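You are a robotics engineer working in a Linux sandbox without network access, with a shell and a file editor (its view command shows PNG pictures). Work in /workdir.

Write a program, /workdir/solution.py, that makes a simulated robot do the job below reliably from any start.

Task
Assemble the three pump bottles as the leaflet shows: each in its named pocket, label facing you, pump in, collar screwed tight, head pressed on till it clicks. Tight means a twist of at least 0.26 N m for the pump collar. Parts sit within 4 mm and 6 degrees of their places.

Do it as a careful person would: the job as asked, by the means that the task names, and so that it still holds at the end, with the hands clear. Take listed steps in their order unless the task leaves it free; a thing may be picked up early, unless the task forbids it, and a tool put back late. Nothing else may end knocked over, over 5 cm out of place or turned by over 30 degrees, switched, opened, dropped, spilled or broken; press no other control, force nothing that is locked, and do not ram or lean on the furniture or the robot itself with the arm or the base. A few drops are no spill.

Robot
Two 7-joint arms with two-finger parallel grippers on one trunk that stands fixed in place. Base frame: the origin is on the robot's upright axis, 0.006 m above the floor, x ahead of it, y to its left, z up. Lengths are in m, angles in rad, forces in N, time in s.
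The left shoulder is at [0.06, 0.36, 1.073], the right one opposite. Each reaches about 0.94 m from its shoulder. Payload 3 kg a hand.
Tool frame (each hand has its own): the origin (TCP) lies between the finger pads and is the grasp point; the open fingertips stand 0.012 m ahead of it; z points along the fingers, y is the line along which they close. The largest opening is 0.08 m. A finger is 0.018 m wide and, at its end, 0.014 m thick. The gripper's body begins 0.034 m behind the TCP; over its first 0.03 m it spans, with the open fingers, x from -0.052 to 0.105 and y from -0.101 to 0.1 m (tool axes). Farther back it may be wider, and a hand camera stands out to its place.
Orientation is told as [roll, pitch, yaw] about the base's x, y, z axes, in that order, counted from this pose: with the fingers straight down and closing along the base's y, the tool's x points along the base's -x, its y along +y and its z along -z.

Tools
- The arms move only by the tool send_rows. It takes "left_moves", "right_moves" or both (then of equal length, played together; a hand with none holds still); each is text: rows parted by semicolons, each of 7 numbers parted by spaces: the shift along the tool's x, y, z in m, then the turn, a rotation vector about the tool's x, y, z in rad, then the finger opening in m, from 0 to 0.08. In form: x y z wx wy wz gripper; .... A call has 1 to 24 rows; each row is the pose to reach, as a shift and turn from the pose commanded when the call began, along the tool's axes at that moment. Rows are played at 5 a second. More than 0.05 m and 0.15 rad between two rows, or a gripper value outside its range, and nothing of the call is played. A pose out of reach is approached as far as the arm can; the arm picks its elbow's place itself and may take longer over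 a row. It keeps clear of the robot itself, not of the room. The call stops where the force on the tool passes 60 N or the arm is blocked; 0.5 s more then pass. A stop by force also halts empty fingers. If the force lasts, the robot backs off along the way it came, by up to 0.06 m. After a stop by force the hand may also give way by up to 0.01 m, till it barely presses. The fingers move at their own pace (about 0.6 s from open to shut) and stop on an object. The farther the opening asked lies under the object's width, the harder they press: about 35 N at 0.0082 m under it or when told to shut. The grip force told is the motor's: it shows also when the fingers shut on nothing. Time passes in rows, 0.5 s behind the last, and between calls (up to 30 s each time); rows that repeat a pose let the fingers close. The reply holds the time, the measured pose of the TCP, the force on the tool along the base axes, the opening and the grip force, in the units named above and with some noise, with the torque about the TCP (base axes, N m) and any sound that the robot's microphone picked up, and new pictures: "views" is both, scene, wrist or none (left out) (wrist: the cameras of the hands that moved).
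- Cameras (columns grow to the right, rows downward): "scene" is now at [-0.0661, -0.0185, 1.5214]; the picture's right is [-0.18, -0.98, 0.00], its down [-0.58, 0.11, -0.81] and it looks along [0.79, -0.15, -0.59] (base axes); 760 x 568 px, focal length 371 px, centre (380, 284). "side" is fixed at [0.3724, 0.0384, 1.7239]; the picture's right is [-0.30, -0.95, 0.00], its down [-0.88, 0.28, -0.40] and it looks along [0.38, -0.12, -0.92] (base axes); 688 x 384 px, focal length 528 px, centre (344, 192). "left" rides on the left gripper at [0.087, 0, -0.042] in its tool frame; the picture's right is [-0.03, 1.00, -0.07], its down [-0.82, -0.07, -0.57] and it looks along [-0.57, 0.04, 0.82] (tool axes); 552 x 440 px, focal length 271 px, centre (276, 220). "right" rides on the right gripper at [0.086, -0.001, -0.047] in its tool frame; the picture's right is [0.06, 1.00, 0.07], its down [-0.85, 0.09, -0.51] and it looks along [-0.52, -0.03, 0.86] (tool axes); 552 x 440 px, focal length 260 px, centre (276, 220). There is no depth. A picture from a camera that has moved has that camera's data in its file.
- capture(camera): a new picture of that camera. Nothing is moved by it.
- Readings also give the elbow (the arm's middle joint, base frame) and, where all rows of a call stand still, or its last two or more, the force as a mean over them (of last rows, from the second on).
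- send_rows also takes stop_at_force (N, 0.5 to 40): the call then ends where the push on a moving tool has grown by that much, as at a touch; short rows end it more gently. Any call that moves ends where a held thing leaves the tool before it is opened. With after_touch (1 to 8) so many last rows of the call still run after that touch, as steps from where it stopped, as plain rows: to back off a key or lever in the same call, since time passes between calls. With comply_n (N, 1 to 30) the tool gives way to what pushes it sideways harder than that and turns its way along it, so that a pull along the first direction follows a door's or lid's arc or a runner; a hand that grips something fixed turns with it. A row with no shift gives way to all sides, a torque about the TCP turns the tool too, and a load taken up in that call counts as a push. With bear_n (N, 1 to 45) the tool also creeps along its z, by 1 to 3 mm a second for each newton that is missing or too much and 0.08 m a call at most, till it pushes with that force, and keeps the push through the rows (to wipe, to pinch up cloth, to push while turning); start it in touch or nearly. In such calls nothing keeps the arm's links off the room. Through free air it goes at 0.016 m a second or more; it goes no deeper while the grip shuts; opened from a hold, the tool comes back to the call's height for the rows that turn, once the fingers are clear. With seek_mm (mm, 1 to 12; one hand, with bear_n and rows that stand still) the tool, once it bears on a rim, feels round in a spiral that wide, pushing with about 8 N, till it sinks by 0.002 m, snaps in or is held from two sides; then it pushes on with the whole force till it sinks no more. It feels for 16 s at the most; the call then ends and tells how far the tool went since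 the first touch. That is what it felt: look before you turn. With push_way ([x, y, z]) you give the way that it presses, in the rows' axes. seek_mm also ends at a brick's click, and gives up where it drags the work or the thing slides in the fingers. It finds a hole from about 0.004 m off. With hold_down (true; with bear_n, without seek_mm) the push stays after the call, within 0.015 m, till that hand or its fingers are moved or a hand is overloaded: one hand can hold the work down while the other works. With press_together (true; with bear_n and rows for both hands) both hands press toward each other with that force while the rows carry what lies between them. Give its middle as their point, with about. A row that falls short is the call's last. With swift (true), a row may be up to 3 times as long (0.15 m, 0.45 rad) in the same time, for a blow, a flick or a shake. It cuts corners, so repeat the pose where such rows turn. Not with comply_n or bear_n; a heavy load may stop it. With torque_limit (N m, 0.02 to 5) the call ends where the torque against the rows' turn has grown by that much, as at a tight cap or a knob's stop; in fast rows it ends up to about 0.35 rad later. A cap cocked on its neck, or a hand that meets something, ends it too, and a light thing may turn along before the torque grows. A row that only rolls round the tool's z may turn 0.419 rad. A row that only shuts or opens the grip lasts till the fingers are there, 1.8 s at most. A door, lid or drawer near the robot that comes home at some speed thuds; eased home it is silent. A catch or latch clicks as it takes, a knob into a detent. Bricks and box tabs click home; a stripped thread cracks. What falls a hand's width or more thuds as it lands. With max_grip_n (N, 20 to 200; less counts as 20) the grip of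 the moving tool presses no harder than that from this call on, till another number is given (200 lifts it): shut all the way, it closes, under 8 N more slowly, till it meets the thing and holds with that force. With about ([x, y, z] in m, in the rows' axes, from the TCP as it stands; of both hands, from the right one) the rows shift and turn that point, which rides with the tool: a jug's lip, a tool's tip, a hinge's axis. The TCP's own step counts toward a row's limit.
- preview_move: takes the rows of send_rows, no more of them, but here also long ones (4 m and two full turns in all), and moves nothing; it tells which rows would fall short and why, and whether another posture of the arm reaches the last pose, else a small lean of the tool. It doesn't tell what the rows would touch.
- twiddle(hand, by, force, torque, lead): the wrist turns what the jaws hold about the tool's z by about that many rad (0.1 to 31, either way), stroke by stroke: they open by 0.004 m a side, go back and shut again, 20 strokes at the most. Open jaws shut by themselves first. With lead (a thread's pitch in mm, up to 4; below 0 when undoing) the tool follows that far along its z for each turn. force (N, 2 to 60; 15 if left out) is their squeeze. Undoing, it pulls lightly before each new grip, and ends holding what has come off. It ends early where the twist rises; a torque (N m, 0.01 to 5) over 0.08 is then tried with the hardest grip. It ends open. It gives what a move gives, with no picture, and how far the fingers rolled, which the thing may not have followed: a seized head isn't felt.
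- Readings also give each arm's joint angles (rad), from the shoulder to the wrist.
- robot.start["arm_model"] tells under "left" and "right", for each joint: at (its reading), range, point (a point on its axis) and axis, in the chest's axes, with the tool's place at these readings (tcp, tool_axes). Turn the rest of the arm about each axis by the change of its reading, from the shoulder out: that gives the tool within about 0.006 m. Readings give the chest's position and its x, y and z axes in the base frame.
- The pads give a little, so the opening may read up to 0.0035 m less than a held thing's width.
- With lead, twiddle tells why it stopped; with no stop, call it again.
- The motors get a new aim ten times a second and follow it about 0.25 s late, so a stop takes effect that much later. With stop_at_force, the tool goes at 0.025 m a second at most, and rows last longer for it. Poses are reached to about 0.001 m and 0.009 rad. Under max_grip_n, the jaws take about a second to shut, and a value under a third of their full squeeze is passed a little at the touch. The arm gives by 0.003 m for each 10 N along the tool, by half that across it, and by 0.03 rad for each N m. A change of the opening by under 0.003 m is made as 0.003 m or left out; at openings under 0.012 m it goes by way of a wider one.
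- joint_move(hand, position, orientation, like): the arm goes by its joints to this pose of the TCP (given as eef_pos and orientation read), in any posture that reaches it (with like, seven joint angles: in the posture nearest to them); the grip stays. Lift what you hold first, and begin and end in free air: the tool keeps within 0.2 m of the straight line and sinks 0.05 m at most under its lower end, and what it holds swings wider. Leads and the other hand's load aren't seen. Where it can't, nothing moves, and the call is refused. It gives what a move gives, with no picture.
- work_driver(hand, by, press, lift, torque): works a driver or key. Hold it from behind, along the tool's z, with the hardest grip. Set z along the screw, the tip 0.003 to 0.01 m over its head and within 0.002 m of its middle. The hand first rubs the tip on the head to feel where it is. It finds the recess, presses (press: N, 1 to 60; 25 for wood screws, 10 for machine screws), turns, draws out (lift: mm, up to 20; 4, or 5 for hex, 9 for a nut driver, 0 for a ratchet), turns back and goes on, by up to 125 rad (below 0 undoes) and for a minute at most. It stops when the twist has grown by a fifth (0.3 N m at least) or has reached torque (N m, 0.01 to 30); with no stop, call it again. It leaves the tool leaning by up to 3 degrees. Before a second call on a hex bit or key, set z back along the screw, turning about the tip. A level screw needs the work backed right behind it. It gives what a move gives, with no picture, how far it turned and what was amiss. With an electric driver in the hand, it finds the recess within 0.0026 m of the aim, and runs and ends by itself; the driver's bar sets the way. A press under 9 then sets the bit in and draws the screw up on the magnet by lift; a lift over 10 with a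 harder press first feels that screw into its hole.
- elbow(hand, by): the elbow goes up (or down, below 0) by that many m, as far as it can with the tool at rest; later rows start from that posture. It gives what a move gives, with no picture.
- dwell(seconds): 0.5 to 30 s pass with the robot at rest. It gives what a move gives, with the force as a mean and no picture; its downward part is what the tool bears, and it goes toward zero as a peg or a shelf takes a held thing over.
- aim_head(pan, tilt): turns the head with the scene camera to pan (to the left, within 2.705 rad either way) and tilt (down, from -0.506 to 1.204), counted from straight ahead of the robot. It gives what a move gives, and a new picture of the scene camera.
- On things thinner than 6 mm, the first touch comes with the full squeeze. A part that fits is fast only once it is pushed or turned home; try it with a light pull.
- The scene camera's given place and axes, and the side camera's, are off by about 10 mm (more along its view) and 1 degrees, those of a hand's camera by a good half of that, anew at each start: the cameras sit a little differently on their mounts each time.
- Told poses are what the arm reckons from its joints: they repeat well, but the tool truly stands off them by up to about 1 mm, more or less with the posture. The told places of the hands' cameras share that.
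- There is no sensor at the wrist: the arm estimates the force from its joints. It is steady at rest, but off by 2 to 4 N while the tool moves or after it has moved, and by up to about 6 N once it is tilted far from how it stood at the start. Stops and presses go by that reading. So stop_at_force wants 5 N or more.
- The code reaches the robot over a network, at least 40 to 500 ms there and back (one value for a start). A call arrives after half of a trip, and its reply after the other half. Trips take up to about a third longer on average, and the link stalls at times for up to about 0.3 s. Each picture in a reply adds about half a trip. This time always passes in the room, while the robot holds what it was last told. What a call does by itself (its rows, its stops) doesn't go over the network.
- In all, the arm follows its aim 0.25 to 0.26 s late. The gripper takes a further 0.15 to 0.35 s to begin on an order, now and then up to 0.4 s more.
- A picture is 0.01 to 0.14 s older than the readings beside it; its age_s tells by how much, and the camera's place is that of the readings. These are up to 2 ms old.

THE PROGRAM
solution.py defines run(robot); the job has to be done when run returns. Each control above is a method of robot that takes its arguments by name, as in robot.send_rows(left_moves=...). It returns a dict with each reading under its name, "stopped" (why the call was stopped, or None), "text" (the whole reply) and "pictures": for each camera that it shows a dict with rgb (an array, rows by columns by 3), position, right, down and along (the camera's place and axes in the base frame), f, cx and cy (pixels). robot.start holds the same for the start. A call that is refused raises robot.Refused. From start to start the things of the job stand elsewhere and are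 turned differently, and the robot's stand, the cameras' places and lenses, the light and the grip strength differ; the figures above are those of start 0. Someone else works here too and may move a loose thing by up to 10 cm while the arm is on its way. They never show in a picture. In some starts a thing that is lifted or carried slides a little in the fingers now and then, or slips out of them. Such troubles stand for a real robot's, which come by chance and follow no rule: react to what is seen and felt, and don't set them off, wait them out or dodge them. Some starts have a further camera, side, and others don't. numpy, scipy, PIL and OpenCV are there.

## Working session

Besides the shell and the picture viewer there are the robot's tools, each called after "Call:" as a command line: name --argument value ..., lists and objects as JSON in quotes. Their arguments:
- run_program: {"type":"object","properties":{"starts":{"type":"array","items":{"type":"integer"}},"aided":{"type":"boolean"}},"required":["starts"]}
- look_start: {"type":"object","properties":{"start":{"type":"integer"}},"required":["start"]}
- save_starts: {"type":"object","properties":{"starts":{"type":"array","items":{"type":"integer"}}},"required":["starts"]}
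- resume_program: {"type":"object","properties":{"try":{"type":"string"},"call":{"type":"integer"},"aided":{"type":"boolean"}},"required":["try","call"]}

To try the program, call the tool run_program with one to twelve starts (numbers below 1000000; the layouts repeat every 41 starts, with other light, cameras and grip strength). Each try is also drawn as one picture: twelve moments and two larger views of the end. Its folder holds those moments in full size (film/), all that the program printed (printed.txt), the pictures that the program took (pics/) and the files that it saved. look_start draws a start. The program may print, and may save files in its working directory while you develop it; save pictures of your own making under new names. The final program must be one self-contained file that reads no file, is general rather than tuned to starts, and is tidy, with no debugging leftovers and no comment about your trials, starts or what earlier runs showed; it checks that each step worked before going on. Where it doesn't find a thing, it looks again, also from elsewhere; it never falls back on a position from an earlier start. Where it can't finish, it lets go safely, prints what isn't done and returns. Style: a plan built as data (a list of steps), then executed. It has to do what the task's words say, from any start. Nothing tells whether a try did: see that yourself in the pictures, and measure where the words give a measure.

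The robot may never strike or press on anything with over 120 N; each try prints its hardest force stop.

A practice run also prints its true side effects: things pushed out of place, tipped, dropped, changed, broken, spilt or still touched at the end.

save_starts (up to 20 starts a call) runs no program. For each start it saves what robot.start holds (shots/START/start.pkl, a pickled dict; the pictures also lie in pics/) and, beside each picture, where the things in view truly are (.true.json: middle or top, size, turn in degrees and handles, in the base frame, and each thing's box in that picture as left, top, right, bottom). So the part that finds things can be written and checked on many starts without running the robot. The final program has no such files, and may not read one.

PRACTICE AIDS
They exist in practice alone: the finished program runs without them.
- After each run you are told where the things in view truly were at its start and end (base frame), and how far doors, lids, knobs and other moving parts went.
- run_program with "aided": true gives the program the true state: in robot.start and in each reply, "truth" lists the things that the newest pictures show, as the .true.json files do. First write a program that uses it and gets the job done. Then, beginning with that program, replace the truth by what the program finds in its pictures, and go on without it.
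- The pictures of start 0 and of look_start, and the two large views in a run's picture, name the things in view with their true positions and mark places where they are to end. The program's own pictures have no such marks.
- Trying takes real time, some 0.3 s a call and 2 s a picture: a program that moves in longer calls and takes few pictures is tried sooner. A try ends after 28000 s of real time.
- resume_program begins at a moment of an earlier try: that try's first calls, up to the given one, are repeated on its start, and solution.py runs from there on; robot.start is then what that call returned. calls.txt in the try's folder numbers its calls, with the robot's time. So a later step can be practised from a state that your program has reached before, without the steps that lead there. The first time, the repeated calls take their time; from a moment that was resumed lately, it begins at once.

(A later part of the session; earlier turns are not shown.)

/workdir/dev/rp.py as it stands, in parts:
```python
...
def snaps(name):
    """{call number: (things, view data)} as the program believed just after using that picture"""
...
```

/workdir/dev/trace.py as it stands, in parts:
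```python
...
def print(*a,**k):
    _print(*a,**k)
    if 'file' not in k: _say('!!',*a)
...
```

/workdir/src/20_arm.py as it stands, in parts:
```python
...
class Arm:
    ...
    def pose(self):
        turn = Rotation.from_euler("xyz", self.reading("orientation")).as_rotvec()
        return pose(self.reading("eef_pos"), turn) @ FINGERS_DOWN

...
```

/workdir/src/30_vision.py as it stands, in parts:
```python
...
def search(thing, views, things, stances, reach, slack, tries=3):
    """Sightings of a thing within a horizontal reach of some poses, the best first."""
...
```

Call:
run_program --starts '[201,205,206,207,208,209]' --aided true

```text
start 201: the program ran to its end; ended at 830 s after 431 calls; force stops 2, the hardest at 75 N; side effects: none; picture: runs/024_start201/film.png
truly, at the start (base frame, m): stone bottle holder middle [0.749, 0.127, 0.768], turned 175.0 degrees; brown shampoo bottle middle [0.625, 0.381, 0.814], turned 122.0 degrees; pump with dip tube middle [0.775, -0.11, 0.837], turned -129.0 degrees; green conditioner bottle middle [0.697, 0.55, 0.814], turned 34.0 degrees; pump with dip tube middle [0.77, -0.187, 0.837], turned 141.0 degrees; blue body wash bottle middle [0.747, 0.427, 0.814], turned -69.0 degrees; pump with dip tube middle [0.764, -0.265, 0.837], turned 97.0 degrees; pump collar middle [0.696, -0.125, 0.763], turned 22.0 degrees; pump head middle [0.642, -0.084, 0.766], turned 0.0 degrees; pump collar middle [0.69, -0.18, 0.763], turned 97.0 degrees; pump head middle [0.633, -0.168, 0.766], turned -177.0 degrees; pump collar middle [0.682, -0.255, 0.763], turned -78.0 degrees; pump head middle [0.632, -0.282, 0.766], turned 62.0 degrees; pump tray middle [0.702, -0.182, 0.812], turned -94.0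 degrees; bottle tray middle [0.691, 0.458, 0.757], turned -114.0 degrees
truly, at the end (base frame, m): stone bottle holder middle [0.587, 0.116, 0.768], turned -82.0 degrees; brown shampoo bottle middle [0.577, 0.235, 0.847], turned -79.0 degrees; pump with dip tube middle [0.598, 0.03, 0.843], turned -105.0 degrees; green conditioner bottle middle [0.587, 0.116, 0.82], turned -82.0 degrees; pump with dip tube middle [0.577, 0.235, 0.87], turned -162.0 degrees; blue body wash bottle middle [0.598, 0.03, 0.82], turned -83.0 degrees; pump with dip tube middle [0.587, 0.116, 0.843], turned 110.0 degrees; pump collar middle [0.587, 0.116, 0.877], turned 122.0 degrees; pump head middle [0.564, 0.234, 0.948], turned -83.0 degrees; pump collar middle [0.598, 0.03, 0.877], turned -128.0 degrees; pump head middle [0.633, -0.169, 0.766], turned -177.0 degrees; pump collar middle [0.577, 0.235, 0.904], turned 68.0 degrees; pump head middle [0.632, -0.283, 0.766], turned 62.0 degrees; bottle tray middle [0.691, 0.458, 0.757], turned -114.0 degrees
Trying to stand the left bottle in its pocket: the brown bottle does not go home.
Trying to screw the left collar tight: the hand was stopped on the collar.
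Trying to lay the middle collar on: the fingers met something on their way to the first collar.
Trying to screw the middle collar tight: the hand was stopped on the collar.
Trying to put the left head on: the right hand did not get to its place (it fell short).
Trying to put the left head on: the holder is not to be found.
Trying to put the left head on: the left hand did not get to its place (it fell short).
Trying to put the left head on: the holder is not to be found.
Not done: put the left head on; press the left head home; put the middle head on; press the middle head home; put the right head on; press the right head home; check the finished set.
clock 829.7 calls 431 cpu 144

start 205: the program ran to its end; ended at 923 s after 495 calls; force stops 0; side effects: none; picture: runs/024_start205/film.png
truly, at the start (base frame, m): stone bottle holder middle [0.785, -0.058, 0.75], turned -173.0 degrees; brown shampoo bottle middle [0.772, 0.28, 0.792], turned -132.0 degrees; pump with dip tube middle [0.699, -0.242, 0.812], turned -168.0 degrees; green conditioner bottle middle [0.723, 0.168, 0.792], turned 88.0 degrees; pump with dip tube middle [0.701, -0.312, 0.812], turned 41.0 degrees; blue body wash bottle middle [0.689, 0.291, 0.792], turned 114.0 degrees; pump with dip tube middle [0.703, -0.381, 0.812], turned -120.0 degrees; pump collar middle [0.636, -0.215, 0.746], turned -24.0 degrees; pump head middle [0.559, -0.249, 0.748], turned -59.0 degrees; pump collar middle [0.63, -0.301, 0.746], turned -149.0 degrees; pump head middle [0.563, -0.309, 0.748], turned -138.0 degrees; pump collar middle [0.639, -0.406, 0.746], turned -142.0 degrees; pump head middle [0.573, -0.377, 0.748], turned -50.0 degrees; bottle tray middle [0.741, 0.248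, 0.742], turned -73.0 degrees; pump tray middle [0.641, -0.314, 0.789], turned -88.0 degrees
truly, at the end (base frame, m): stone bottle holder middle [0.603, -0.027, 0.75], turned -100.0 degrees; brown shampoo bottle middle [0.617, 0.05, 0.797], turned -102.0 degrees; pump with dip tube middle [0.603, -0.026, 0.817], turned -153.0 degrees; green conditioner bottle middle [0.603, -0.027, 0.797], turned -101.0 degrees; pump with dip tube middle [0.616, 0.05, 0.817], turned 61.0 degrees; blue body wash bottle middle [0.589, -0.103, 0.797], turned -101.0 degrees; pump with dip tube middle [0.59, -0.103, 0.817], turned -104.0 degrees; pump collar middle [0.589, -0.103, 0.847], turned 150.0 degrees; pump head middle [0.648, -0.285, 0.748], turned -33.0 degrees; pump collar middle [0.617, 0.05, 0.847], turned 135.0 degrees; pump head middle [0.563, -0.309, 0.748], turned -139.0 degrees; pump collar middle [0.603, -0.027, 0.847], turned 70.0 degrees; pump head middle [0.573, -0.378, 0.748], turned -51.0 degrees; pump tray middle [0.641, -0.315, 0.789], turned -88.0 degrees
Trying to put the left head on: no hand can bring the second head to its place.
Trying to put the left head on: no hand can bring the second head to its place.
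Trying to put the left head on: no hand can bring the second head to its place.
Trying to put the left head on: no hand can bring the second head to its place.
Not done: put the left head on; press the left head home; put the middle head on; press the middle head home; put the right head on; press the right head home; check the finished set.
clock 922.5 calls 495 cpu 110

start 206: the program ran to its end; ended at 835 s after 544 calls; force stops 0; side effects: none; picture: runs/024_start206/film.png
truly, at the start (base frame, m): stone bottle holder middle [0.823, 0.039, 0.75], turned -158.0 degrees; brown shampoo bottle middle [0.75, 0.302, 0.793], turned 54.0 degrees; pump with dip tube middle [0.781, -0.196, 0.813], turned -52.0 degrees; green conditioner bottle middle [0.73, 0.439, 0.793], turned -168.0 degrees; pump with dip tube middle [0.785, -0.267, 0.813], turned -177.0 degrees; blue body wash bottle middle [0.832, 0.433, 0.793], turned 129.0 degrees; pump with dip tube middle [0.789, -0.338, 0.813], turned -153.0 degrees; pump collar middle [0.729, -0.21, 0.746], turned 161.0 degrees; pump head middle [0.629, -0.204, 0.748], turned -89.0 degrees; pump collar middle [0.705, -0.267, 0.746], turned 128.0 degrees; pump head middle [0.643, -0.29, 0.748], turned -10.0 degrees; pump collar middle [0.719, -0.335, 0.746], turned -145.0 degrees; pump head middle [0.67, -0.359, 0.748], turned -72.0 degrees; pump tray middle [0.724, -0.271, 0.79], turned -87.0 degrees; bottle tray middle [0.781, 0.396, 0.741], turned -67.0 degrees
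truly, at the end (base frame, m): stone bottle holder middle [0.66, 0.027, 0.75], turned -95.0 degrees; brown shampoo bottle middle [0.667, 0.107, 0.797], turned -95.0 degrees; pump with dip tube middle [0.66, 0.027, 0.818], turned -46.0 degrees; green conditioner bottle middle [0.66, 0.027, 0.797], turned -95.0 degrees; pump with dip tube middle [0.667, 0.107, 0.818], turned -142.0 degrees; blue body wash bottle middle [0.653, -0.052, 0.797], turned -96.0 degrees; pump with dip tube middle [0.653, -0.052, 0.818], turned -135.0 degrees; pump collar middle [0.653, -0.052, 0.849], turned -99.0 degrees; pump head middle [0.628, -0.204, 0.748], turned -89.0 degrees; pump collar middle [0.667, 0.107, 0.849], turned -117.0 degrees; pump head middle [0.643, -0.29, 0.748], turned -10.0 degrees; pump collar middle [0.66, 0.027, 0.849], turned -39.0 degrees; pump head middle [0.67, -0.359, 0.748], turned -72.0 degrees
Trying to put the left head on: the third head does not find the stem.
Trying to put the left head on: the third head does not find the stem.
Trying to put the left head on: the third head does not find the stem.
Trying to put the left head on: the third head does not find the stem.
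Not done: put the left head on; press the left head home; put the middle head on; press the middle head home; put the right head on; press the right head home; check the finished set.
clock 834.6 calls 544 cpu 76

start 207: the program ran to its end; ended at 206 s after 62 calls; force stops 0; side effects: none; picture: runs/024_start207/film.png
truly, at the start (base frame, m): stone bottle holder middle [0.818, -0.008, 0.758], turned -174.0 degrees; brown shampoo bottle middle [0.76, 0.258, 0.8], turned -177.0 degrees; pump with dip tube middle [0.809, -0.289, 0.82], turned 147.0 degrees; green conditioner bottle middle [0.655, 0.345, 0.8], turned -47.0 degrees; pump with dip tube middle [0.795, -0.358, 0.82], turned 86.0 degrees; blue body wash bottle middle [0.688, 0.205, 0.8], turned 150.0 degrees; pump with dip tube middle [0.78, -0.427, 0.82], turned -166.0 degrees; pump collar middle [0.754, -0.295, 0.753], turned 161.0 degrees; pump head middle [0.683, -0.235, 0.756], turned 162.0 degrees; pump collar middle [0.727, -0.365, 0.753], turned -99.0 degrees; pump head middle [0.664, -0.345, 0.756], turned 13.0 degrees; pump collar middle [0.701, -0.432, 0.753], turned -144.0 degrees; pump head middle [0.665, -0.408, 0.756], turned -25.0 degrees; bottle tray middle [0.728, 0.273, 0.749], turned -85.0 degrees
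truly, at the end (base frame, m): stone bottle holder middle [0.818, -0.008, 0.758], turned -174.0 degrees; brown shampoo bottle middle [0.76, 0.258, 0.8], turned -177.0 degrees; pump with dip tube middle [0.809, -0.289, 0.82], turned 147.0 degrees; green conditioner bottle middle [0.655, 0.345, 0.8], turned -47.0 degrees; pump with dip tube middle [0.795, -0.358, 0.82], turned 86.0 degrees; blue body wash bottle middle [0.688, 0.205, 0.8], turned 150.0 degrees; pump with dip tube middle [0.78, -0.427, 0.82], turned -166.0 degrees; pump collar middle [0.754, -0.295, 0.753], turned 161.0 degrees; pump head middle [0.683, -0.235, 0.756], turned 162.0 degrees; pump collar middle [0.727, -0.365, 0.753], turned -99.0 degrees; pump head middle [0.664, -0.345, 0.756], turned 13.0 degrees; pump collar middle [0.701, -0.432, 0.753], turned -144.0 degrees; pump head middle [0.665, -0.408, 0.756], turned -25.0 degrees
Trying to set the holder with its name plates to the front: the holder does not stay in its place.
Trying to set the holder with its name plates to the front: the holder does not stay in its place.
Trying to set the holder with its name plates to the front: the holder does not stay in its place.
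Trying to set the holder with its name plates to the front: the holder does not stay in its place.
Not done: set the holder with its name plates to the front; stand the right bottle in its pocket; stand the middle bottle in its pocket; stand the left bottle in its pocket; put the left pump in; put the middle pump in; put the right pump in; lay the left collar on; screw the left collar tight; lay the middle collar on; screw the middle collar tight; lay the right collar on; screw the right collar tight; put the left head on; press the left head home; put the middle head on; press the middle head home; put the right head on; press the right head home; check the finished set.
clock 206.1 calls 62 cpu 97

start 208: the program ran to its end; ended at 879 s after 506 calls; force stops 0; side effects: none; picture: runs/024_start208/film.png
truly, at the start (base frame, m): stone bottle holder middle [0.783, 0.039, 0.75], turned 75.0 degrees; brown shampoo bottle middle [0.736, 0.389, 0.793], turned 131.0 degrees; pump with dip tube middle [0.761, -0.199, 0.813], turned -4.0 degrees; green conditioner bottle middle [0.843, 0.331, 0.793], turned -47.0 degrees; pump with dip tube middle [0.743, -0.269, 0.813], turned -164.0 degrees; blue body wash bottle middle [0.767, 0.247, 0.793], turned -5.0 degrees; pump with dip tube middle [0.725, -0.338, 0.813], turned -14.0 degrees; pump collar middle [0.694, -0.166, 0.746], turned -159.0 degrees; pump head middle [0.634, -0.192, 0.748], turned -180.0 degrees; pump collar middle [0.687, -0.234, 0.746], turned 79.0 degrees; pump head middle [0.601, -0.218, 0.748], turned -146.0 degrees; pump collar middle [0.671, -0.31, 0.746], turned -85.0 degrees; pump head middle [0.601, -0.281, 0.748], turned 50.0 degrees; pump tray middle [0.683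, -0.253, 0.79], turned -105.0 degrees
truly, at the end (base frame, m): stone bottle holder middle [0.661, 0.051, 0.75], turned -90.0 degrees; brown shampoo bottle middle [0.661, 0.131, 0.798], turned -91.0 degrees; pump with dip tube middle [0.662, -0.029, 0.819], turned 19.0 degrees; green conditioner bottle middle [0.662, 0.051, 0.798], turned -90.0 degrees; pump with dip tube middle [0.661, 0.13, 0.819], turned -112.0 degrees; blue body wash bottle middle [0.661, -0.029, 0.798], turned -90.0 degrees; pump with dip tube middle [0.661, 0.051, 0.819], turned 14.0 degrees; pump collar middle [0.661, 0.131, 0.85], turned -123.0 degrees; pump head middle [0.649, 0.051, 0.889], turned -91.0 degrees; pump collar middle [0.662, 0.051, 0.85], turned 96.0 degrees; pump head middle [0.649, -0.029, 0.889], turned -91.0 degrees; pump collar middle [0.661, -0.029, 0.85], turned -84.0 degrees; pump head middle [0.648, 0.13, 0.889], turned -89.0 degrees
The three bottles are assembled.
clock 878.8 calls 506 cpu 118

start 209: the program ran to its end; ended at 510 s after 256 calls; force stops 0; side effects: none; picture: runs/024_start209/film.png
truly, at the start (base frame, m): stone bottle holder middle [0.78, 0.173, 0.751], turned -169.0 degrees; brown shampoo bottle middle [0.619, 0.542, 0.799], turned 75.0 degrees; pump with dip tube middle [0.776, -0.056, 0.821], turned 109.0 degrees; green conditioner bottle middle [0.734, 0.501, 0.799], turned -21.0 degrees; pump with dip tube middle [0.787, -0.134, 0.821], turned -16.0 degrees; blue body wash bottle middle [0.695, 0.368, 0.799], turned 26.0 degrees; pump with dip tube middle [0.798, -0.212, 0.821], turned -103.0 degrees; pump collar middle [0.7, -0.09, 0.747], turned 81.0 degrees; pump head middle [0.627, -0.053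, 0.749], turned -154.0 degrees; pump collar middle [0.726, -0.161, 0.747], turned -9.0 degrees; pump head middle [0.627, -0.155, 0.749], turned -131.0 degrees; pump collar middle [0.748, -0.206, 0.747], turned 39.0 degrees; pump head middle [0.662, -0.208, 0.749], turned -41.0 degrees; pump tray middle [0.719, -0.143, 0.795], turned -82.0 degrees
truly, at the end (base frame, m): stone bottle holder middle [0.602, 0.14, 0.751], turned -83.0 degrees; brown shampoo bottle middle [0.591, 0.227, 0.804], turned -83.0 degrees; pump with dip tube middle [0.613, 0.052, 0.827], turned 124.0 degrees; green conditioner bottle middle [0.602, 0.14, 0.804], turned -83.0 degrees; pump with dip tube middle [0.591, 0.226, 0.827], turned 18.0 degrees; blue body wash bottle middle [0.612, 0.052, 0.804], turned -85.0 degrees; pump with dip tube middle [0.601, 0.141, 0.827], turned -81.0 degrees; pump collar middle [0.591, 0.227, 0.861], turned -7.0 degrees; pump head middle [0.628, -0.053, 0.749], turned -154.0 degrees; pump collar middle [0.78, -0.104, 0.747], turned -10.0 degrees; pump head middle [0.628, -0.155, 0.749], turned -131.0 degrees; pump collar middle [0.749, -0.206, 0.747], turned 39.0 degrees; pump head middle [0.663, -0.208, 0.749], turned -41.0 degrees
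Trying to lay the middle collar on: the fingers did not close on the third collar.
Trying to lay the middle collar on: no hand can bring the third collar to its place.
Trying to lay the middle collar on: no hand can bring the third collar to its place.
Trying to lay the middle collar on: no hand can bring the third collar to its place.
Not done: lay the middle collar on; screw the middle collar tight; lay the right collar on; screw the right collar tight; put the left head on; press the left head home; put the middle head on; press the middle head home; put the right head on; press the right head home; check the finished set.
clock 509.5 calls 256 cpu 92
```

```bash
cd /workdir && (cd dev; (for s in 207 201 206; do python -c "import rp; rp.snaps('$s')"; done >/dev/null 2>&1 &) ; (for s in 209 205 208; do python -c "import rp; rp.snaps('$s')"; done >/dev/null 2>&1 &) ); cat > t2.sh <<'E'
#!/bin/bash
# t2.sh start pattern before after [nth]
d=$(ls -d /workdir/runs/*_start$1 2>/dev/null| tail -1); [ -d /workdir/runs/$1 ] && d=/workdir/runs/$1
n=$(grep -n -E "$2" $d/trace.txt | sed -n "${5:-1}p" | cut -d: -f1)
sed -n "$((n-$3)),$((n+$4))p" $d/trace.txt | sed -E 's/the [a-z]* tool went since the first touch//; s/stopped in row ([0-9]*) \([a-z]* hand\)/row \1/; s/; the commanded pose.*//; s/,//g; s/  +/ /g; s/ [0-9.]*s$//; s/^([0-9]+) [0-9.]+ ([lr]) [a-z_]*\./\1 \2 /; s/(\[| |-)0\./\1./g' | cut -c1-190
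E
chmod +x t2.sh; ./t2.sh 206 "not find the stem" 14 0; echo; ./t2.sh 208 "STEP 14" -12 34; echo; ./t2.sh 201 "fell short" 18 0
```

```text
376 r feel_for_stem.move [.6699 .1075 .9072] [.004 .005 -.096] F [2.1 -.5 .5] M -.14 w .0224 51
377 r feel_for_stem.feel [.6701 .1078 .9043] [.004 .005 -.096] F [1.9 .0 1.7] M -.18 w .0224 51 TOUCH
378 r feel_for_stem.move [.6638 .1065 .9069] [-.004 -.005 -.086] F [2.8 .0 -.4] M -.12 w .0224 50
379 r feel_for_stem.feel [.6641 .1073 .9042] [-.004 -.005 -.087] F [3.7 .4 1.4] M -.05 w .0224 51 TOUCH
380 r feel_for_stem.move [.6709 .1052 .9071] [.005 .005 -.096] F [3.0 -.5 -.5] M .0 w .0224 51
381 r feel_for_stem.feel [.6713 .1051 .9044] [.004 .005 -.096] F [2.4 -1.1 1.9] M .07 w .0224 51 TOUCH
382 r feel_for_stem.move [.6628 .1054 .9073] [.005 -.003 -.096] F [2.9 .9 -.9] M .13 w .0224 51
383 r feel_for_stem.feel [.6636 .106 .9043] [.005 -.003 -.096] F [2.7 -1.2 1.0] M .04 w .0224 51 TOUCH
384 r feel_for_stem.move [.6631 .1083 .9072] [.005 .003 -.089] F [2.1 -1.1 1.9] M -.01 w .0224 51
385 r feel_for_stem.feel [.6636 .1086 .9044] [.005 .002 -.089] F [3.0 .1 2.1] M .01 w .0224 51 TOUCH
386 r feel_for_stem.move [.6702 .105 .907] [.005 .002 -.089] F [2.5 -.9 -.5] M -.04 w .0224 51
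387 r feel_for_stem.feel [.6709 .1051 .9043] [.005 .002 -.089] F [2.1 -1.4 1.6] M .02 w .0224 51 TOUCH
388 r feel_for_stem.move [.6706 .1073 .9071] [-.004 .0 -.098] F [3.2 -1.8 .6] M -.14 w .0224 51
389 r feel_for_stem.feel [.6712 .1079 .9043] [-.004 .0 -.098] F [2.0 -1.2 1.0] M -.2 w .0224 51 TOUCH
!! Trying to put the left head on: the third head does not find the stem.


 spot third head True .77 moved [-.4 -.2 . ] .2 err [.7 1.3 .4] yaw -0 tilt 0/0
389 r take.move [.6427 -.0707 .8108] [.002 .0 1.569] F [.3 -.2 .1] M .07 w .0346 0
390 r take.feel [.6433 -.0704 .7745] [.002 .0 1.569] F [.3 .8 1.9] M .04 w .0346 0
391 r take.grip [.6423 -.0704 .7744] [.003 .0 1.569] F [.8 1.9 1.5] M .06 w .0245 64
392 r take.move [.6426 -.0707 .8451] [.002 .002 1.578] F [.5 .8 -.5] M .01 w .0245 64
393 r travel.move [.5719 .2195 .9459] [.003 -.004 .117] F [.5 .2 2.2] M .18 w .0245 64
394 PIC right put.present.picture
 inhand third head .52 [ . -.4 . ] [-. . -.] err [ .8 -.8 .8] yaw -0 tilt 0/0
 spot holder True .76 moved [ .5 -.4 . ] .0 err [.8 .5 .5] yaw 0 tilt 0/0
 spot brown bottle True .74 moved [.7 . . ] .0 err [1.7 .3 .5] yaw 1 tilt 0/0
395 r settle.move [.5741 .2203 .9457] [.002 -.003 .11] F [-.4 -.3 -.1] M -.01 w .0245 64
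396 r feel_for_stem.move [.5735 .2247 .9425] [.002 -.003 .11] F [1.2 -1.3 1.7] M .04 w .0245 64
397 r feel_for_stem.feel [.5732 .2256 .9376] [.002 -.003 .11] F [.0 -.5 2.2] M -.02 w .0245 64 TOUCH
398 r feel_for_stem.move [.5743 .2193 .9407] [.003 .005 .11] F [.8 1.6 -1.2] M .07 w .0245 64
399 r feel_for_stem.feel [.5745 .2192 .936] [.003 .005 .108] F [-.6 1.6 2.7] M .14 w .0245 64 TOUCH
400 r shove.feel [.5737 .2194 .9279] [.016 -.012 .11] F [-.9 -.9 40.1] M .19 w .0245 64 heard: snap
401 r let_go.release [.5747 .2194 .9268] [.014 -.012 .108] F [-.6 .9 2.1] M .03 w .0508 0
402 r let_go.move [.5713 .2168 .9178] [.007 .007 .11] F [.2 .0 -.4] M .11 w .0508 0
!! Trying to put the left head on: the right hand did not get to its place (it fell short)../t2.sh: line 5: n--12: arithmetic syntax error in expression (error token is "12")
```

```bash
cd /workdir && cat > dev/pk.py <<'E'
import sys,re,numpy as np
for f in sys.argv[1:]:
    print('\n'+f,end='')
    for l in open(f+'/trace.txt'):
        m=re.search(r'^(\d+) \S+ . (\S+) \[(.*?)\] \[.*?\] F \[(.*?)\]',l)
        if 'axis' in l and 'head' in l: print(' A',re.sub(r'\s+',' ',l.split('head')[1]),end='')
        if not m: continue
        p=np.array(m[3].split(','),float)*1e3
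        if 'present' in m[2]: p0=p; new=1
        if 'feel_for_stem.feel' in m[2] or 'shove' in m[2] or 'press_head.feel' in m[2]:
            if new: z0=p[2]; print('\n ',m[1],end=''); new=0
            print(' |%s %.1f %.1f z%.1f'%(' S'*('shove' in m[2]),*(p-p0)[:2],p[2]-z0)+' snap'*('snap' in l)+' NOSTOP'*('TOUCH' not in l),end='')
print()
E
python dev/pk.py runs/024_start206 runs/024_start208 | cut -c1-520; grep -A3 -E "inhand third head" runs/024_start206/trace.txt | head -3 | sed -E 's/  +/ /g'
```

```text
runs/024_start206
  347 | 0.8 5.3 z0.0 | 1.1 0.4 z-0.5 | -0.6 -0.1 z-0.3 | 2.0 -0.1 z-0.4 | 0.6 -0.8 z-0.5 | 1.0 1.3 z-0.5 | -1.6 -1.4 z-0.1 | -0.1 1.4 z-0.4 | -2.2 0.6 z0.1 | 1.6 -1.7 z-0.4 | 1.7 1.1 z-0.3 | 3.0 -0.3 z0.0 | -2.3 -1.1 z-0.1 | -2.0 1.2 z-0.1 | 3.2 -0.9 z-0.2 | 3.1 1.4 z0.0 | -2.9 0.9 z-0.1 | 4.3 -1.3 z0.1 | -3.4 -0.4 z0.0 | -3.4 2.2 z0.1 | 3.9 -1.3 z0.0 | 4.2 1.5 z0.0
  395 | 0.8 4.6 z0.0 | 1.0 1.1 z-0.7 | -0.7 0.2 z-0.4 | 1.1 0.7 z-0.5 | -0.2 -1.5 z-0.6 | 0.4 2.3 z-0.2 | -1.2 -1.2 z-0.2 | -0.6 1.9 z-0.5 | -1.9 0.4 z-0.3 | 1.2 -0.9 z-0.3 | 0.6 1.4 z-0.7 | 3.1 0.1 z-0.2 | -2.3 -0.7 z-0.3 | -1.8 1.7 z-0.1 | 2.7 -1.4 z-0.1 | 2.8 1.6 z0.0 | -3.5 0.1 z-0.1 | 3.7 -0.2 z-0.3 | -3.5 -0.3 z0.0 | -3.2 2.4 z-0.1 | 3.9 -1.3 z-0.1 | 3.8 1.5 z0.0
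  443 | 1.1 5.5 z0.0 | 0.0 0.3 z-0.3 | -1.3 0.0 z-0.4 | 1.3 -0.2 z-0.4 | -0.5 -0.8 z-0.3 | -0.2 1.0 z-0.3 | -1.7 -1.2 z-0.3 | -0.9 1.0 z-0.4 | -2.5 1.3 z0.1 | 1.3 -1.1 z-0.4 | 1.1 1.0 z-0.1 | 2.8 -0.1 z0.0 | -2.8 -0.9 z0.1 | -2.4 1.8 z0.1 | 2.1 -1.0 z-0.2 | 2.9 0.7 z0.0 | -4.0 0.3 z0.0 | 3.2 -1.0 z-0.1 | -4.5 -0.6 z-0.2 | -3.4 1.8 z0.0 | 3.7 -1.7 z-0.1 | 3.2 0.8 z0.2
  493 | 0.4 3.4 z0.0 | 0.2 0.2 z-0.6 | -1.6 -1.2 z-0.5 | 1.4 -1.1 z-0.7 | -0.2 -1.6 z-0.6 | -0.3 0.8 z-0.5 | -1.1 -2.3 z-0.4 | -1.4 -0.1 z-0.6 | -2.5 -0.5 z-0.2 | 0.6 -2.7 z-0.4 | 1.5 0.1 z-0.5 | 1.8 -1.1 z-0.4 | -2.5 -2.3 z-0.1 | -3.5 0.4 z-0.2 | 1.8 -3.4 z0.0 | 3.0 0.2 z-0.1 | -4.5 -0.4 z-0.2 | 3.3 -1.3 z-0.2 | -4.0 -1.8 z-0.2 | -3.7 1.0 z-0.1 | 3.6 -2.3 z0.0 | 3.1 0.3 z-0.1
runs/024_start208
  438 | -0.8 4.3 z0.0 | 0.2 -0.2 z-2.5 | S 0.7 0.0 z-8.5 snap A  0.66 [ 0. -0.2 0.9] 1.4 err [-0.2 -0.6 0.6] yaw 1 tilt 0/1  | -0.4 -0.2 z6.5 NOSTOP | S 0.1 -0.4 z6.4 A  0.67 [0. 0. 0.5] -0.1 err [ 0.4 -0.2 0.3] yaw -1 tilt 0/0 
  461 | 0.6 -4.2 z0.0 | 0.3 0.3 z-4.0 | S 0.4 0.0 z-8.6 snap A  0.51 [ 0. -0.1 0.9] -0.6 err [-0.3 -0.3 0.6] yaw 1 tilt 0/2  | 1.9 1.4 z6.3 NOSTOP | S 3.3 1.2 z5.8 A  0.66 [0. 0.1 0.9] -1.5 err [-0.2 -0.6 0.6] yaw -0 tilt 0/0 
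  486 | -1.8 3.7 z0.0 | 0.3 0.8 z-1.6 | S 0.8 0.9 z-8.8 snap A  0.64 [ 0.1 -0. 0.2] -1.3 err [ 0.9 -0.4 -0. ] yaw 0 tilt 0/1  | 1.6 1.1 z6.3 | S 1.8 1.4 z6.3 A  0.70 [-0. -0.1 0.2] -2.3 err [ 1. -0.1 -0.1] yaw -1 tilt 0/0 
 inhand third head 0.53 [-0. -0.2 -0.6] [-0. 0. -0.] err [-0.5 -0.8 -0.1] yaw 0 tilt 0/0 0.1s
 spot holder True 0.72 moved [-0.3 -0.4 0. ] -0.2 err [-0.5 -0. 0.1] yaw -0 tilt 0/0 0.2s
 spot brown bottle True 0.67 moved [0.8 0.2 0. ] 0.0 err [ 0.3 -0.6 0.4] yaw 1 tilt 0/0 0.0s
```

```bash
cd /workdir && ./t2.sh 201 "stopped on the collar" 6 0; ./t2.sh 201 "stopped on the collar" 5 0 2; echo; ./t2.sh 201 "not go home" 8 7; echo;  ./t2.sh 201 "met something" 4 0; echo; ./t2.sh 207 "STEP 1" 0 12
```

```text
222 r tighten [.5717 .2173 .8888] [-.002 -.007 1.962] F [-6.5 -11.3 39.6] M .06 w .0364 64
223 r tighten [.5717 .217 .8887] [-.002 -.009 1.862] F [-8.7 -9.9 42.6] M -.04 w .0364 64
224 r tighten [.5716 .2174 .8887] [-.003 -.007 1.77] F [-7.6 -12.2 40.6] M .05 w .0364 64
225 r tighten [.5717 .2172 .8886] [-.004 -.009 1.667] F [-8.0 -10.7 38.7] M .04 w .0364 64
226 r tighten [.5717 .2172 .8886] [-.003 -.011 1.566] F [-8.0 -10.2 37.4] M .1 w .0364 63
227 r tighten [.5722 .2182 .8893] [.0 -.012 1.468] F [-.6 -.9 3.3] M .02 w .0364 63 row 1: the force on the tool passed its limit at 75 N (the readings are from after the
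!! Trying to screw the left collar tight: the hand was stopped on the collar.
303 r tighten [.5823 .1315 .8888] [-.002 -.007 1.853] F [-9.0 -9.0 40.3] M .05 w .0364 64
304 r tighten [.5822 .1315 .8887] [-.002 -.005 1.754] F [-9.4 -10.0 39.9] M .15 w .0364 64
305 r tighten [.5821 .1315 .8887] [-.002 -.005 1.651] F [-7.6 -10.1 41.9] M .09 w .0364 64
306 r tighten [.582 .1315 .8886] [-.004 -.006 1.551] F [-8.3 -9.3 36.4] M .12 w .0364 64
307 r tighten [.5822 .132 .8891] [-.002 -.005 1.469] F [-2.9 -.7 4.4] M .12 w .0364 64 row 1: the force on the tool passed its limit at 74 N (the readings are from after the
!! Trying to screw the middle collar tight: the hand was stopped on the collar.

112 l travel.move [.5702 .2176 .9209] [-.005 -.007 .108] F [-1.0 -1.0 -.8] M .14 w .0274 64
113 PIC left put.present.picture
 inhand brown bottle .62 [-. -.7 -.9] [-. -. -.] err [ 1.6 -1.2 1.2] yaw -6 tilt 0/0
 spot holder True .74 moved [.6 .1 . ] .3 err [1.5 .3 .5] yaw -0 tilt 0/0
114 l settle.move [.5714 .2176 .9213] [-.004 -.007 .116] F [.3 -1.1 .7] M .1 w .0274 64
115 l settle.move [.5715 .2178 .92] [-.004 -.007 .116] F [.4 -.7 -.7] M .16 w .0274 64
116 l put.feel [.5717 .2166 .9082] [-.005 -.009 .116] F [1.0 -1.8 .9] M -.02 w .0274 64 TOUCH
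117 l put.seek [.5648 .2155 .9057] [.007 -.003 .04] F [1.3 -6.0 4.5] M .14 w .0274 64 : [-.0069 -.0014 -.0022]
!! Trying to stand the left bottle in its pocket: the brown bottle does not go home.
118 l feel [.5647 .2167 .9532] [.019 .0 .04] F [.2 -1.1 -1.2] M .05 w .0274 64
119 l travel.move [.5707 .2187 .9189] [.003 .002 .119] F [1.1 -1.6 .3] M .21 w .0274 64
120 PIC left put.present.picture
 inhand brown bottle .68 [.2 .8 .4] [ . -3.3 -6.5] err [ .7 -.3 .9] yaw -2 tilt 3/4
 spot holder True .74 moved [ .6 -.3 . ] .5 err [2. . .5] yaw 0 tilt 0/0
121 l travel.move [.5713 .2179 .9206] [.004 .061 .019] F [.1 -1.8 .3] M .11 w .0274 64
122 PIC left put.present.picture

253 PIC right take.approach.picture
 spot first collar True .84 moved [-.2 -.1 . ] .0 err [.5 .5 .8] yaw 0 tilt 0/0
254 r take.move [.6796 -.1325 .8015] [.0 -.203 .428] F [-.6 .3 .2] M .09 w .0464 0
255 r take.feel [.6897 -.1275 .7844] [.0 -.203 .43] F [1.9 1.1 2.8] M .07 w .0464 0 TOUCH
!! Trying to lay the middle collar on: the fingers met something on their way to the first collar.

== STEP 1 set the holder with its name plates to the front after call 30
 plan holder right cost .7 lean .4 at [. .0341 .0258] way [. . 1.]
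31 l park.move [.4194 .4193 1.1003] [-.002 .0 .004] F [.9 -2.1 .1] M .0 w .08 0
32 r travel.move [.8214 -.042 .8379] [-.002 -.394 .111] F [-1.2 -.8 .8] M -.16 w .038 0
33 PIC right take.approach.picture
 spot holder True .86 moved [-78.8 -8.6 . ] -.1 err [-79.5 -8.7 .4] yaw 0 tilt 0/0
 plan holder right cost .1 lean .0 at [. .0341 .0258] way [. . 1.]
34 r travel.move [.7428 -.0508 .8373] [-.003 -.007 .107] F [-1.0 -.5 -.3] M -.18 w .038 0
35 PIC right take.approach.picture
 spot holder True .88 moved [78.4 8.7 . ] .1 err [-1. .1 .4] yaw 0 tilt 0/0
 plan holder right cost .7 lean .4 at [. .0341 .0258] way [. . 1.]
36 r travel.move [.8209 -.0418 .8373] [.0 -.394 .113] F [-1.0 -1.5 -.1] M -.08 w .038 0
37 PIC right take.approach.picture
```

```bash
cd /workdir && wc -l src/*.py && cat src/10_geometry.py src/15_shapes.py src/16_parts.py
```

```text
  106 src/10_geometry.py
  135 src/15_shapes.py
   41 src/16_parts.py
  198 src/20_arm.py
  213 src/30_vision.py
  241 src/40_bench.py
  223 src/50_plan.py
  193 src/60_hands.py
  236 src/70_job.py
 1586 total
"""Assemble three pump bottles in a stone holder.

The holder is set down with its name plates toward the robot. Then, as on the leaflet, come the
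bottles, the pumps, the collars and the heads. Everything is found with the hand cameras, by
fitting the outlines of the parts to the pictures. Lengths are in m, angles in rad.
"""
import contextlib
import copy
import functools
import itertools
import re
from dataclasses import dataclass, field, replace

import cv2
import numpy as np
from scipy import linalg, ndimage
from scipy.spatial.transform import Rotation


class Trouble(Exception):
    """A step did not work; it may be tried again."""


class Slipped(Trouble):
    """The held thing has left the fingers."""


# ---------------------------------------------------------------- poses (4 x 4 matrices)

X, Y, Z = np.eye(3)


def pose(at=(0, 0, 0), turn=(0, 0, 0)):
    """The pose with this origin and this rotation vector."""
    result = np.eye(4)
    result[:3, :3] = cv2.Rodrigues(np.asarray(turn, float))[0]
    result[:3, 3] = at
    return result


def upright(x, y, z, yaw=0.0):
    return pose((x, y, z), yaw * Z)


def shifted(frame, by):
    return pose(by) @ frame


def inverse(frame):
    return np.linalg.inv(frame)


def carry(frame, points):
    return np.asarray(points) @ frame[:3, :3].T + frame[:3, 3]


def turn_of(frame):
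    return Rotation.from_matrix(frame[:3, :3]).as_rotvec()


def yaw_of(frame):
    return np.arctan2(frame[1, 0] - frame[0, 1], frame[0, 0] + frame[1, 1])


def tilt_of(frame):
    return np.arccos(np.clip(frame[2, 2], -1, 1))


def apart(first, second):
    """Horizontal distance of two poses."""
    return np.hypot(*(first[:2, 3] - second[:2, 3]))


def wrap(angle, period=2 * np.pi):
    return (angle + period / 2) % period - period / 2


def norm(vectors):
    return np.linalg.norm(vectors, axis=-1)


def unit(vectors):
    return vectors / np.maximum(norm(vectors), 1e-9)[..., None]


def dot(first, second):
    return np.sum(first * second, axis=-1)


def level(angle):
    """Horizontal unit vectors."""
    return np.stack([np.cos(angle), np.sin(angle), np.zeros_like(angle)], axis=-1)


def swing(start, end):
    """The shortest rotation vector from one unit vector to another."""
    axis = np.cross(start, end)
    return unit(axis) * np.arctan2(norm(axis), start @ end)


FINGERS_DOWN = pose(turn=np.pi * Y)


def tool_pose(at, yaw=0.0, lean=0.0):
    """Fingers down at a point; a positive lean lowers the camera's side of the hand."""
    return pose(at, yaw * Z) @ pose(turn=-lean * Y) @ FINGERS_DOWN

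# ---------------------------------------------------------------- shapes

PAINTS = ("plain", "black", "pale", "wood", "brass", "brown", "green", "blue")
EDGE = np.dtype([("point", float, 3), ("direction", float, 3), ("faces", float, (2, 3)), ("sharp", bool),
                 ("rounding", float), ("margin", float), ("paint", int)])


class Prism:
    """An upright convex prism: its planes and points along its edges. Without a paint, it isn't looked for."""

    def __init__(self, outline, low, high, paint, rounding=0.0, creases=True):
        foot, top = (np.column_stack([outline, np.full(len(outline), z)]) for z in (low, high))
        following = np.roll(np.arange(len(outline)), -1)
        sides = unit(np.cross(foot[following] - foot, Z))
        self.rounding = rounding
        self.normals = np.vstack([sides, Z, -Z])
        self.offsets = np.append(dot(sides, foot), [high, -low]) + rounding
        self.centre = (foot + top).mean(axis=0) / 2
        self.radius = norm(top - self.centre).max() + rounding

        spacing = np.clip(self.radius / 8, 0.003, 0.008)
        margin = np.clip(0.4 * np.min(dot(sides, foot - self.centre) + rounding), self.radius / 14, 0.009)
        edges = []
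        for this, then in enumerate(following):
            for start, end, face, sharp in ((foot[this], foot[then], -Z, creases),
                                            (top[this], top[then], Z, creases),
                                            (foot[then], top[then], sides[then], creases and len(outline) == 4)):
                count = int(norm(end - start) / spacing + 0.8)
                edges += [(start + (end - start) * (index + 0.5) / count, unit(end - start), (sides[this], face),
                           sharp, rounding, margin, PAINTS.index(paint) if paint else -1) for index in range(count)]
        self.edges = np.array(edges, EDGE)

    def moved(self, frame):
        other, turn = copy.deepcopy(self), frame[:3, :3].T
        other.centre, other.normals = carry(frame, self.centre), self.normals @ turn
        other.offsets += other.normals @ frame[:3, 3]
        other.edges["point"] = carry(frame, self.edges["point"])
        for name in ("direction", "faces"):
            other.edges[name] = self.edges[name] @ turn
        return other

    def distance(self, points):
        return np.max(points @ self.normals.T - self.offsets, axis=-1)

    def hides(self, eye, points):
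        """Whether the lines from the eye to the points pass through the prism."""
        gap = self.normals @ eye - self.offsets + 0.0005 + 0.3 * self.rounding
        rate = (points - eye) @ self.normals.T + 1e-12
        cut = -gap / rate
        return np.max(np.where(rate < 0, cut, 0), axis=1) < np.min(np.where(rate > 0, cut, 1), axis=1, initial=1)


def box(length, width, low, high, paint="plain", x=0.0, y=0.0, rounding=0.0):
    corners = np.array([(-1, -1), (1, -1), (1, 1), (-1, 1)]) * (length / 2 - rounding, width / 2 - rounding)
    return Prism(corners + (x, y), low + rounding, high - rounding, paint, rounding, high > low and not rounding)


def rod(radius, low, high, paint="plain"):
    circle = level(np.arange(24) * np.pi / 12)[:, :2]
    return Prism(1.005 * radius * circle, low, high, paint, creases=paint != "black")


class Shape:
    """Prisms that make up a body; period is the turn after which it looks the same."""

    def __init__(self, *prisms, period=2 * np.pi):
        self.prisms, self.period = prisms, period
        edges = np.concatenate([prism.edges for prism in prisms])
        self.edges = edges[edges["paint"] >= 0]
        points = edges["point"] + edges["rounding"][:, None] * edges["faces"].sum(axis=1)
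        self.points = points[np.unique(np.round(points / 0.004), axis=0, return_index=True)[1]]
        self.grain = max(np.percentile(self.edges["margin"], 60), 0.003)

    def yaws(self):
        """Turns close enough to each other for one of them to match any picture."""
        step = 2 * self.grain / norm(self.points[:, :2]).max()
        return np.linspace(0, self.period, int(self.period / min(step, 0.2)) + 1, endpoint=False)


@dataclass(eq=False)
class Thing:
    name: str
    shape: Shape
    pose: np.ndarray = field(default_factory=pose)
    scale: float = 1.0
    rests_on: object = None
    agreement: float = 0.0
    lost: bool = False
    blank_sides: object = 0.0

    @property
    def kind(self):
        return self.name.split()[-1]

    @property
    def at(self):
        return self.pose[:3, 3]

    def to_base(self, points):
        return carry(self.pose, self.scale * np.asarray(points))

    def to_own(self, points):
        return (points - self.at) @ self.pose[:3, :3] / self.scale

    def joined(self, others):
        """This thing and others as one body."""
        prisms = [prism.moved(pose(self.to_own(other.at), turn_of(inverse(self.pose) @ other.pose)))
                  for other in others for prism in other.shape.prisms]
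        return replace(self, shape=Shape(*self.shape.prisms, *prisms)) if others else self

    def hides(self, eye, points):
        eye, points = self.to_own(eye), self.to_own(points)
        rays = unit(points - eye)
        hidden = np.zeros(len(points), bool)
        for prism in self.shape.prisms:
            toward = prism.centre - eye
            near = (rays @ toward) ** 2 > toward @ toward - prism.radius ** 2
            if near.any():
                hidden[near] |= prism.hides(eye, points[near])
        return hidden

    def outline(self, eye):
        """The edges that face the eye, in the base frame; only those on the silhouette keep their paint."""
        edges = self.shape.edges
        rays = unit(self.to_own(eye) - edges["point"])
        facing = np.sum(dot(edges["faces"], rays[:, None]) > 0, axis=1)
        across = np.cross(edges["direction"], rays)
        shown = ((facing == 1) | ((facing == 2) & edges["sharp"])) & (norm(across) > 0.15)
        edges, across = edges[shown], unit(across[shown])
        outward = np.sign(dot(across, edges["faces"].sum(axis=1)))[:, None]
        edges["point"] = self.to_base(edges["point"] + edges["rounding"][:, None] * outward * across)
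        edges["direction"] = outward * edges["direction"] @ self.pose[:3, :3].T
        edges["paint"] *= facing[shown] == 1
        return edges[~self.hides(eye, edges["point"])]

# ---------------------------------------------------------------- the kit and the hand
# Nominal sizes; the kit's true scale is measured. A part's front is its -y.

POCKET_PITCH, POCKET_FLOOR, HOLDER_TOP = 0.084, 0.010, 0.036
BOTTLE_TOP, STEM_TOP, TUBE_LENGTH = 0.116, 0.036, 0.108
TRAY_FLOOR, RACK_LINE, RACK_TOP, RACK_PITCH = 0.005, 0.065, 0.120, 0.075
COLLAR_WIDTH, COLLAR_LOOSE, COLLAR_TIGHT, THREAD_PITCH = 0.036, 0.0054, 0.0123, 0.0033
HEAD_TOP, HEAD_DEPTH, FINGERTIP = 0.022, 0.0093, 0.012
COLOURS = ("brown", "green", "blue")
ROW, SIDES = (-1, 0, 1), (-1, 1)

HOLDER = Shape(box(0.2596, 0.0916, 0.0007, HOLDER_TOP, "pale"),
               *(box(0.0533, 0.0533, HOLDER_TOP, HOLDER_TOP, "black", x=place * POCKET_PITCH) for place in ROW),
               period=np.pi)
BOTTLES = {colour: Shape(box(0.052, 0.052, 0, 0.1, colour, rounding=0.006), rod(0.0137, 0.1, 0.1155),
                         rod(0.0091, BOTTLE_TOP, BOTTLE_TOP, "black"), period=np.pi / 2) for colour in COLOURS}
PUMP = Shape(rod(0.0024, -TUBE_LENGTH, -0.04), rod(0.0075, -0.032, 0), rod(0.0134, 0, 0.002, "pale"),
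             rod(0.0066, 0.002, 0.0188, "black"), rod(0.0054, 0.018, 0.027, "black"),
             rod(0.0034, 0.026, 0.0352, "black"), period=0)
COLLAR = Shape(rod(0.018, 0, 0.017, "brass"), rod(0.0071, 0.017, 0.017, "black"), period=0)
HEAD = Shape(rod(0.009, 0.0005, 0.012, "black"), rod(0.0125, 0.012, 0.02, "black"),
             rod(0.0105, 0.02, HEAD_TOP, "black"), box(0.008, 0.03, 0.0145, 0.0214, "black", y=-0.023, rounding=0.0015))
PUMP_TRAY = Shape(box(0.27, 0.23, 0.0135, 0.0135, "wood"), box(0.22, 0.04, 0.114, RACK_TOP, "wood", y=RACK_LINE),
                  *(box(0.008, 0.04, TRAY_FLOOR, 0.114, x=side * 0.106, y=RACK_LINE) for side in SIDES),
                  *(box(0.005, 0.23, 0, 0.016, None, x=side * 0.1325) for side in SIDES),
                  *(box(0.27, 0.005, 0, 0.016, None, y=side * 0.1125) for side in SIDES))

HAND_BODY = (box(0.044, 0.208, -0.100, -0.034), box(0.064, 0.07, -0.105, -0.06),
             box(0.032, 0.034, -0.080, -0.043, x=-0.036), box(0.04, 0.028, -0.085, -0.046, x=0.1),
             box(0.07, 0.028, -0.095, -0.070, x=0.055), box(0.06, 0.18, -0.135, -0.100),
             Prism(0.048 * level(np.arange(8) * np.pi / 4)[:, :2], -0.2, -0.105, "plain"))
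HAND_CORNERS = np.array([(x, side * y, z) for side in SIDES for x, y, z in (
    (0.009, 0.03, 0.012), (-0.009, 0.03, 0.012), (0.022, 0.104, -0.034), (-0.022, 0.104, -0.034),
    (0.12, 0.014, -0.046), (-0.052, 0.017, -0.043))])


@functools.lru_cache(maxsize=None)
def fingers_at(opening):
    return [box(width, thickness, low, high, y=side * (opening + thickness) / 2) for side in SIDES
            for width, thickness, low, high in ((0.018, 0.015, -0.008, 0.012), (0.021, 0.027, -0.034, -0.008))]
```

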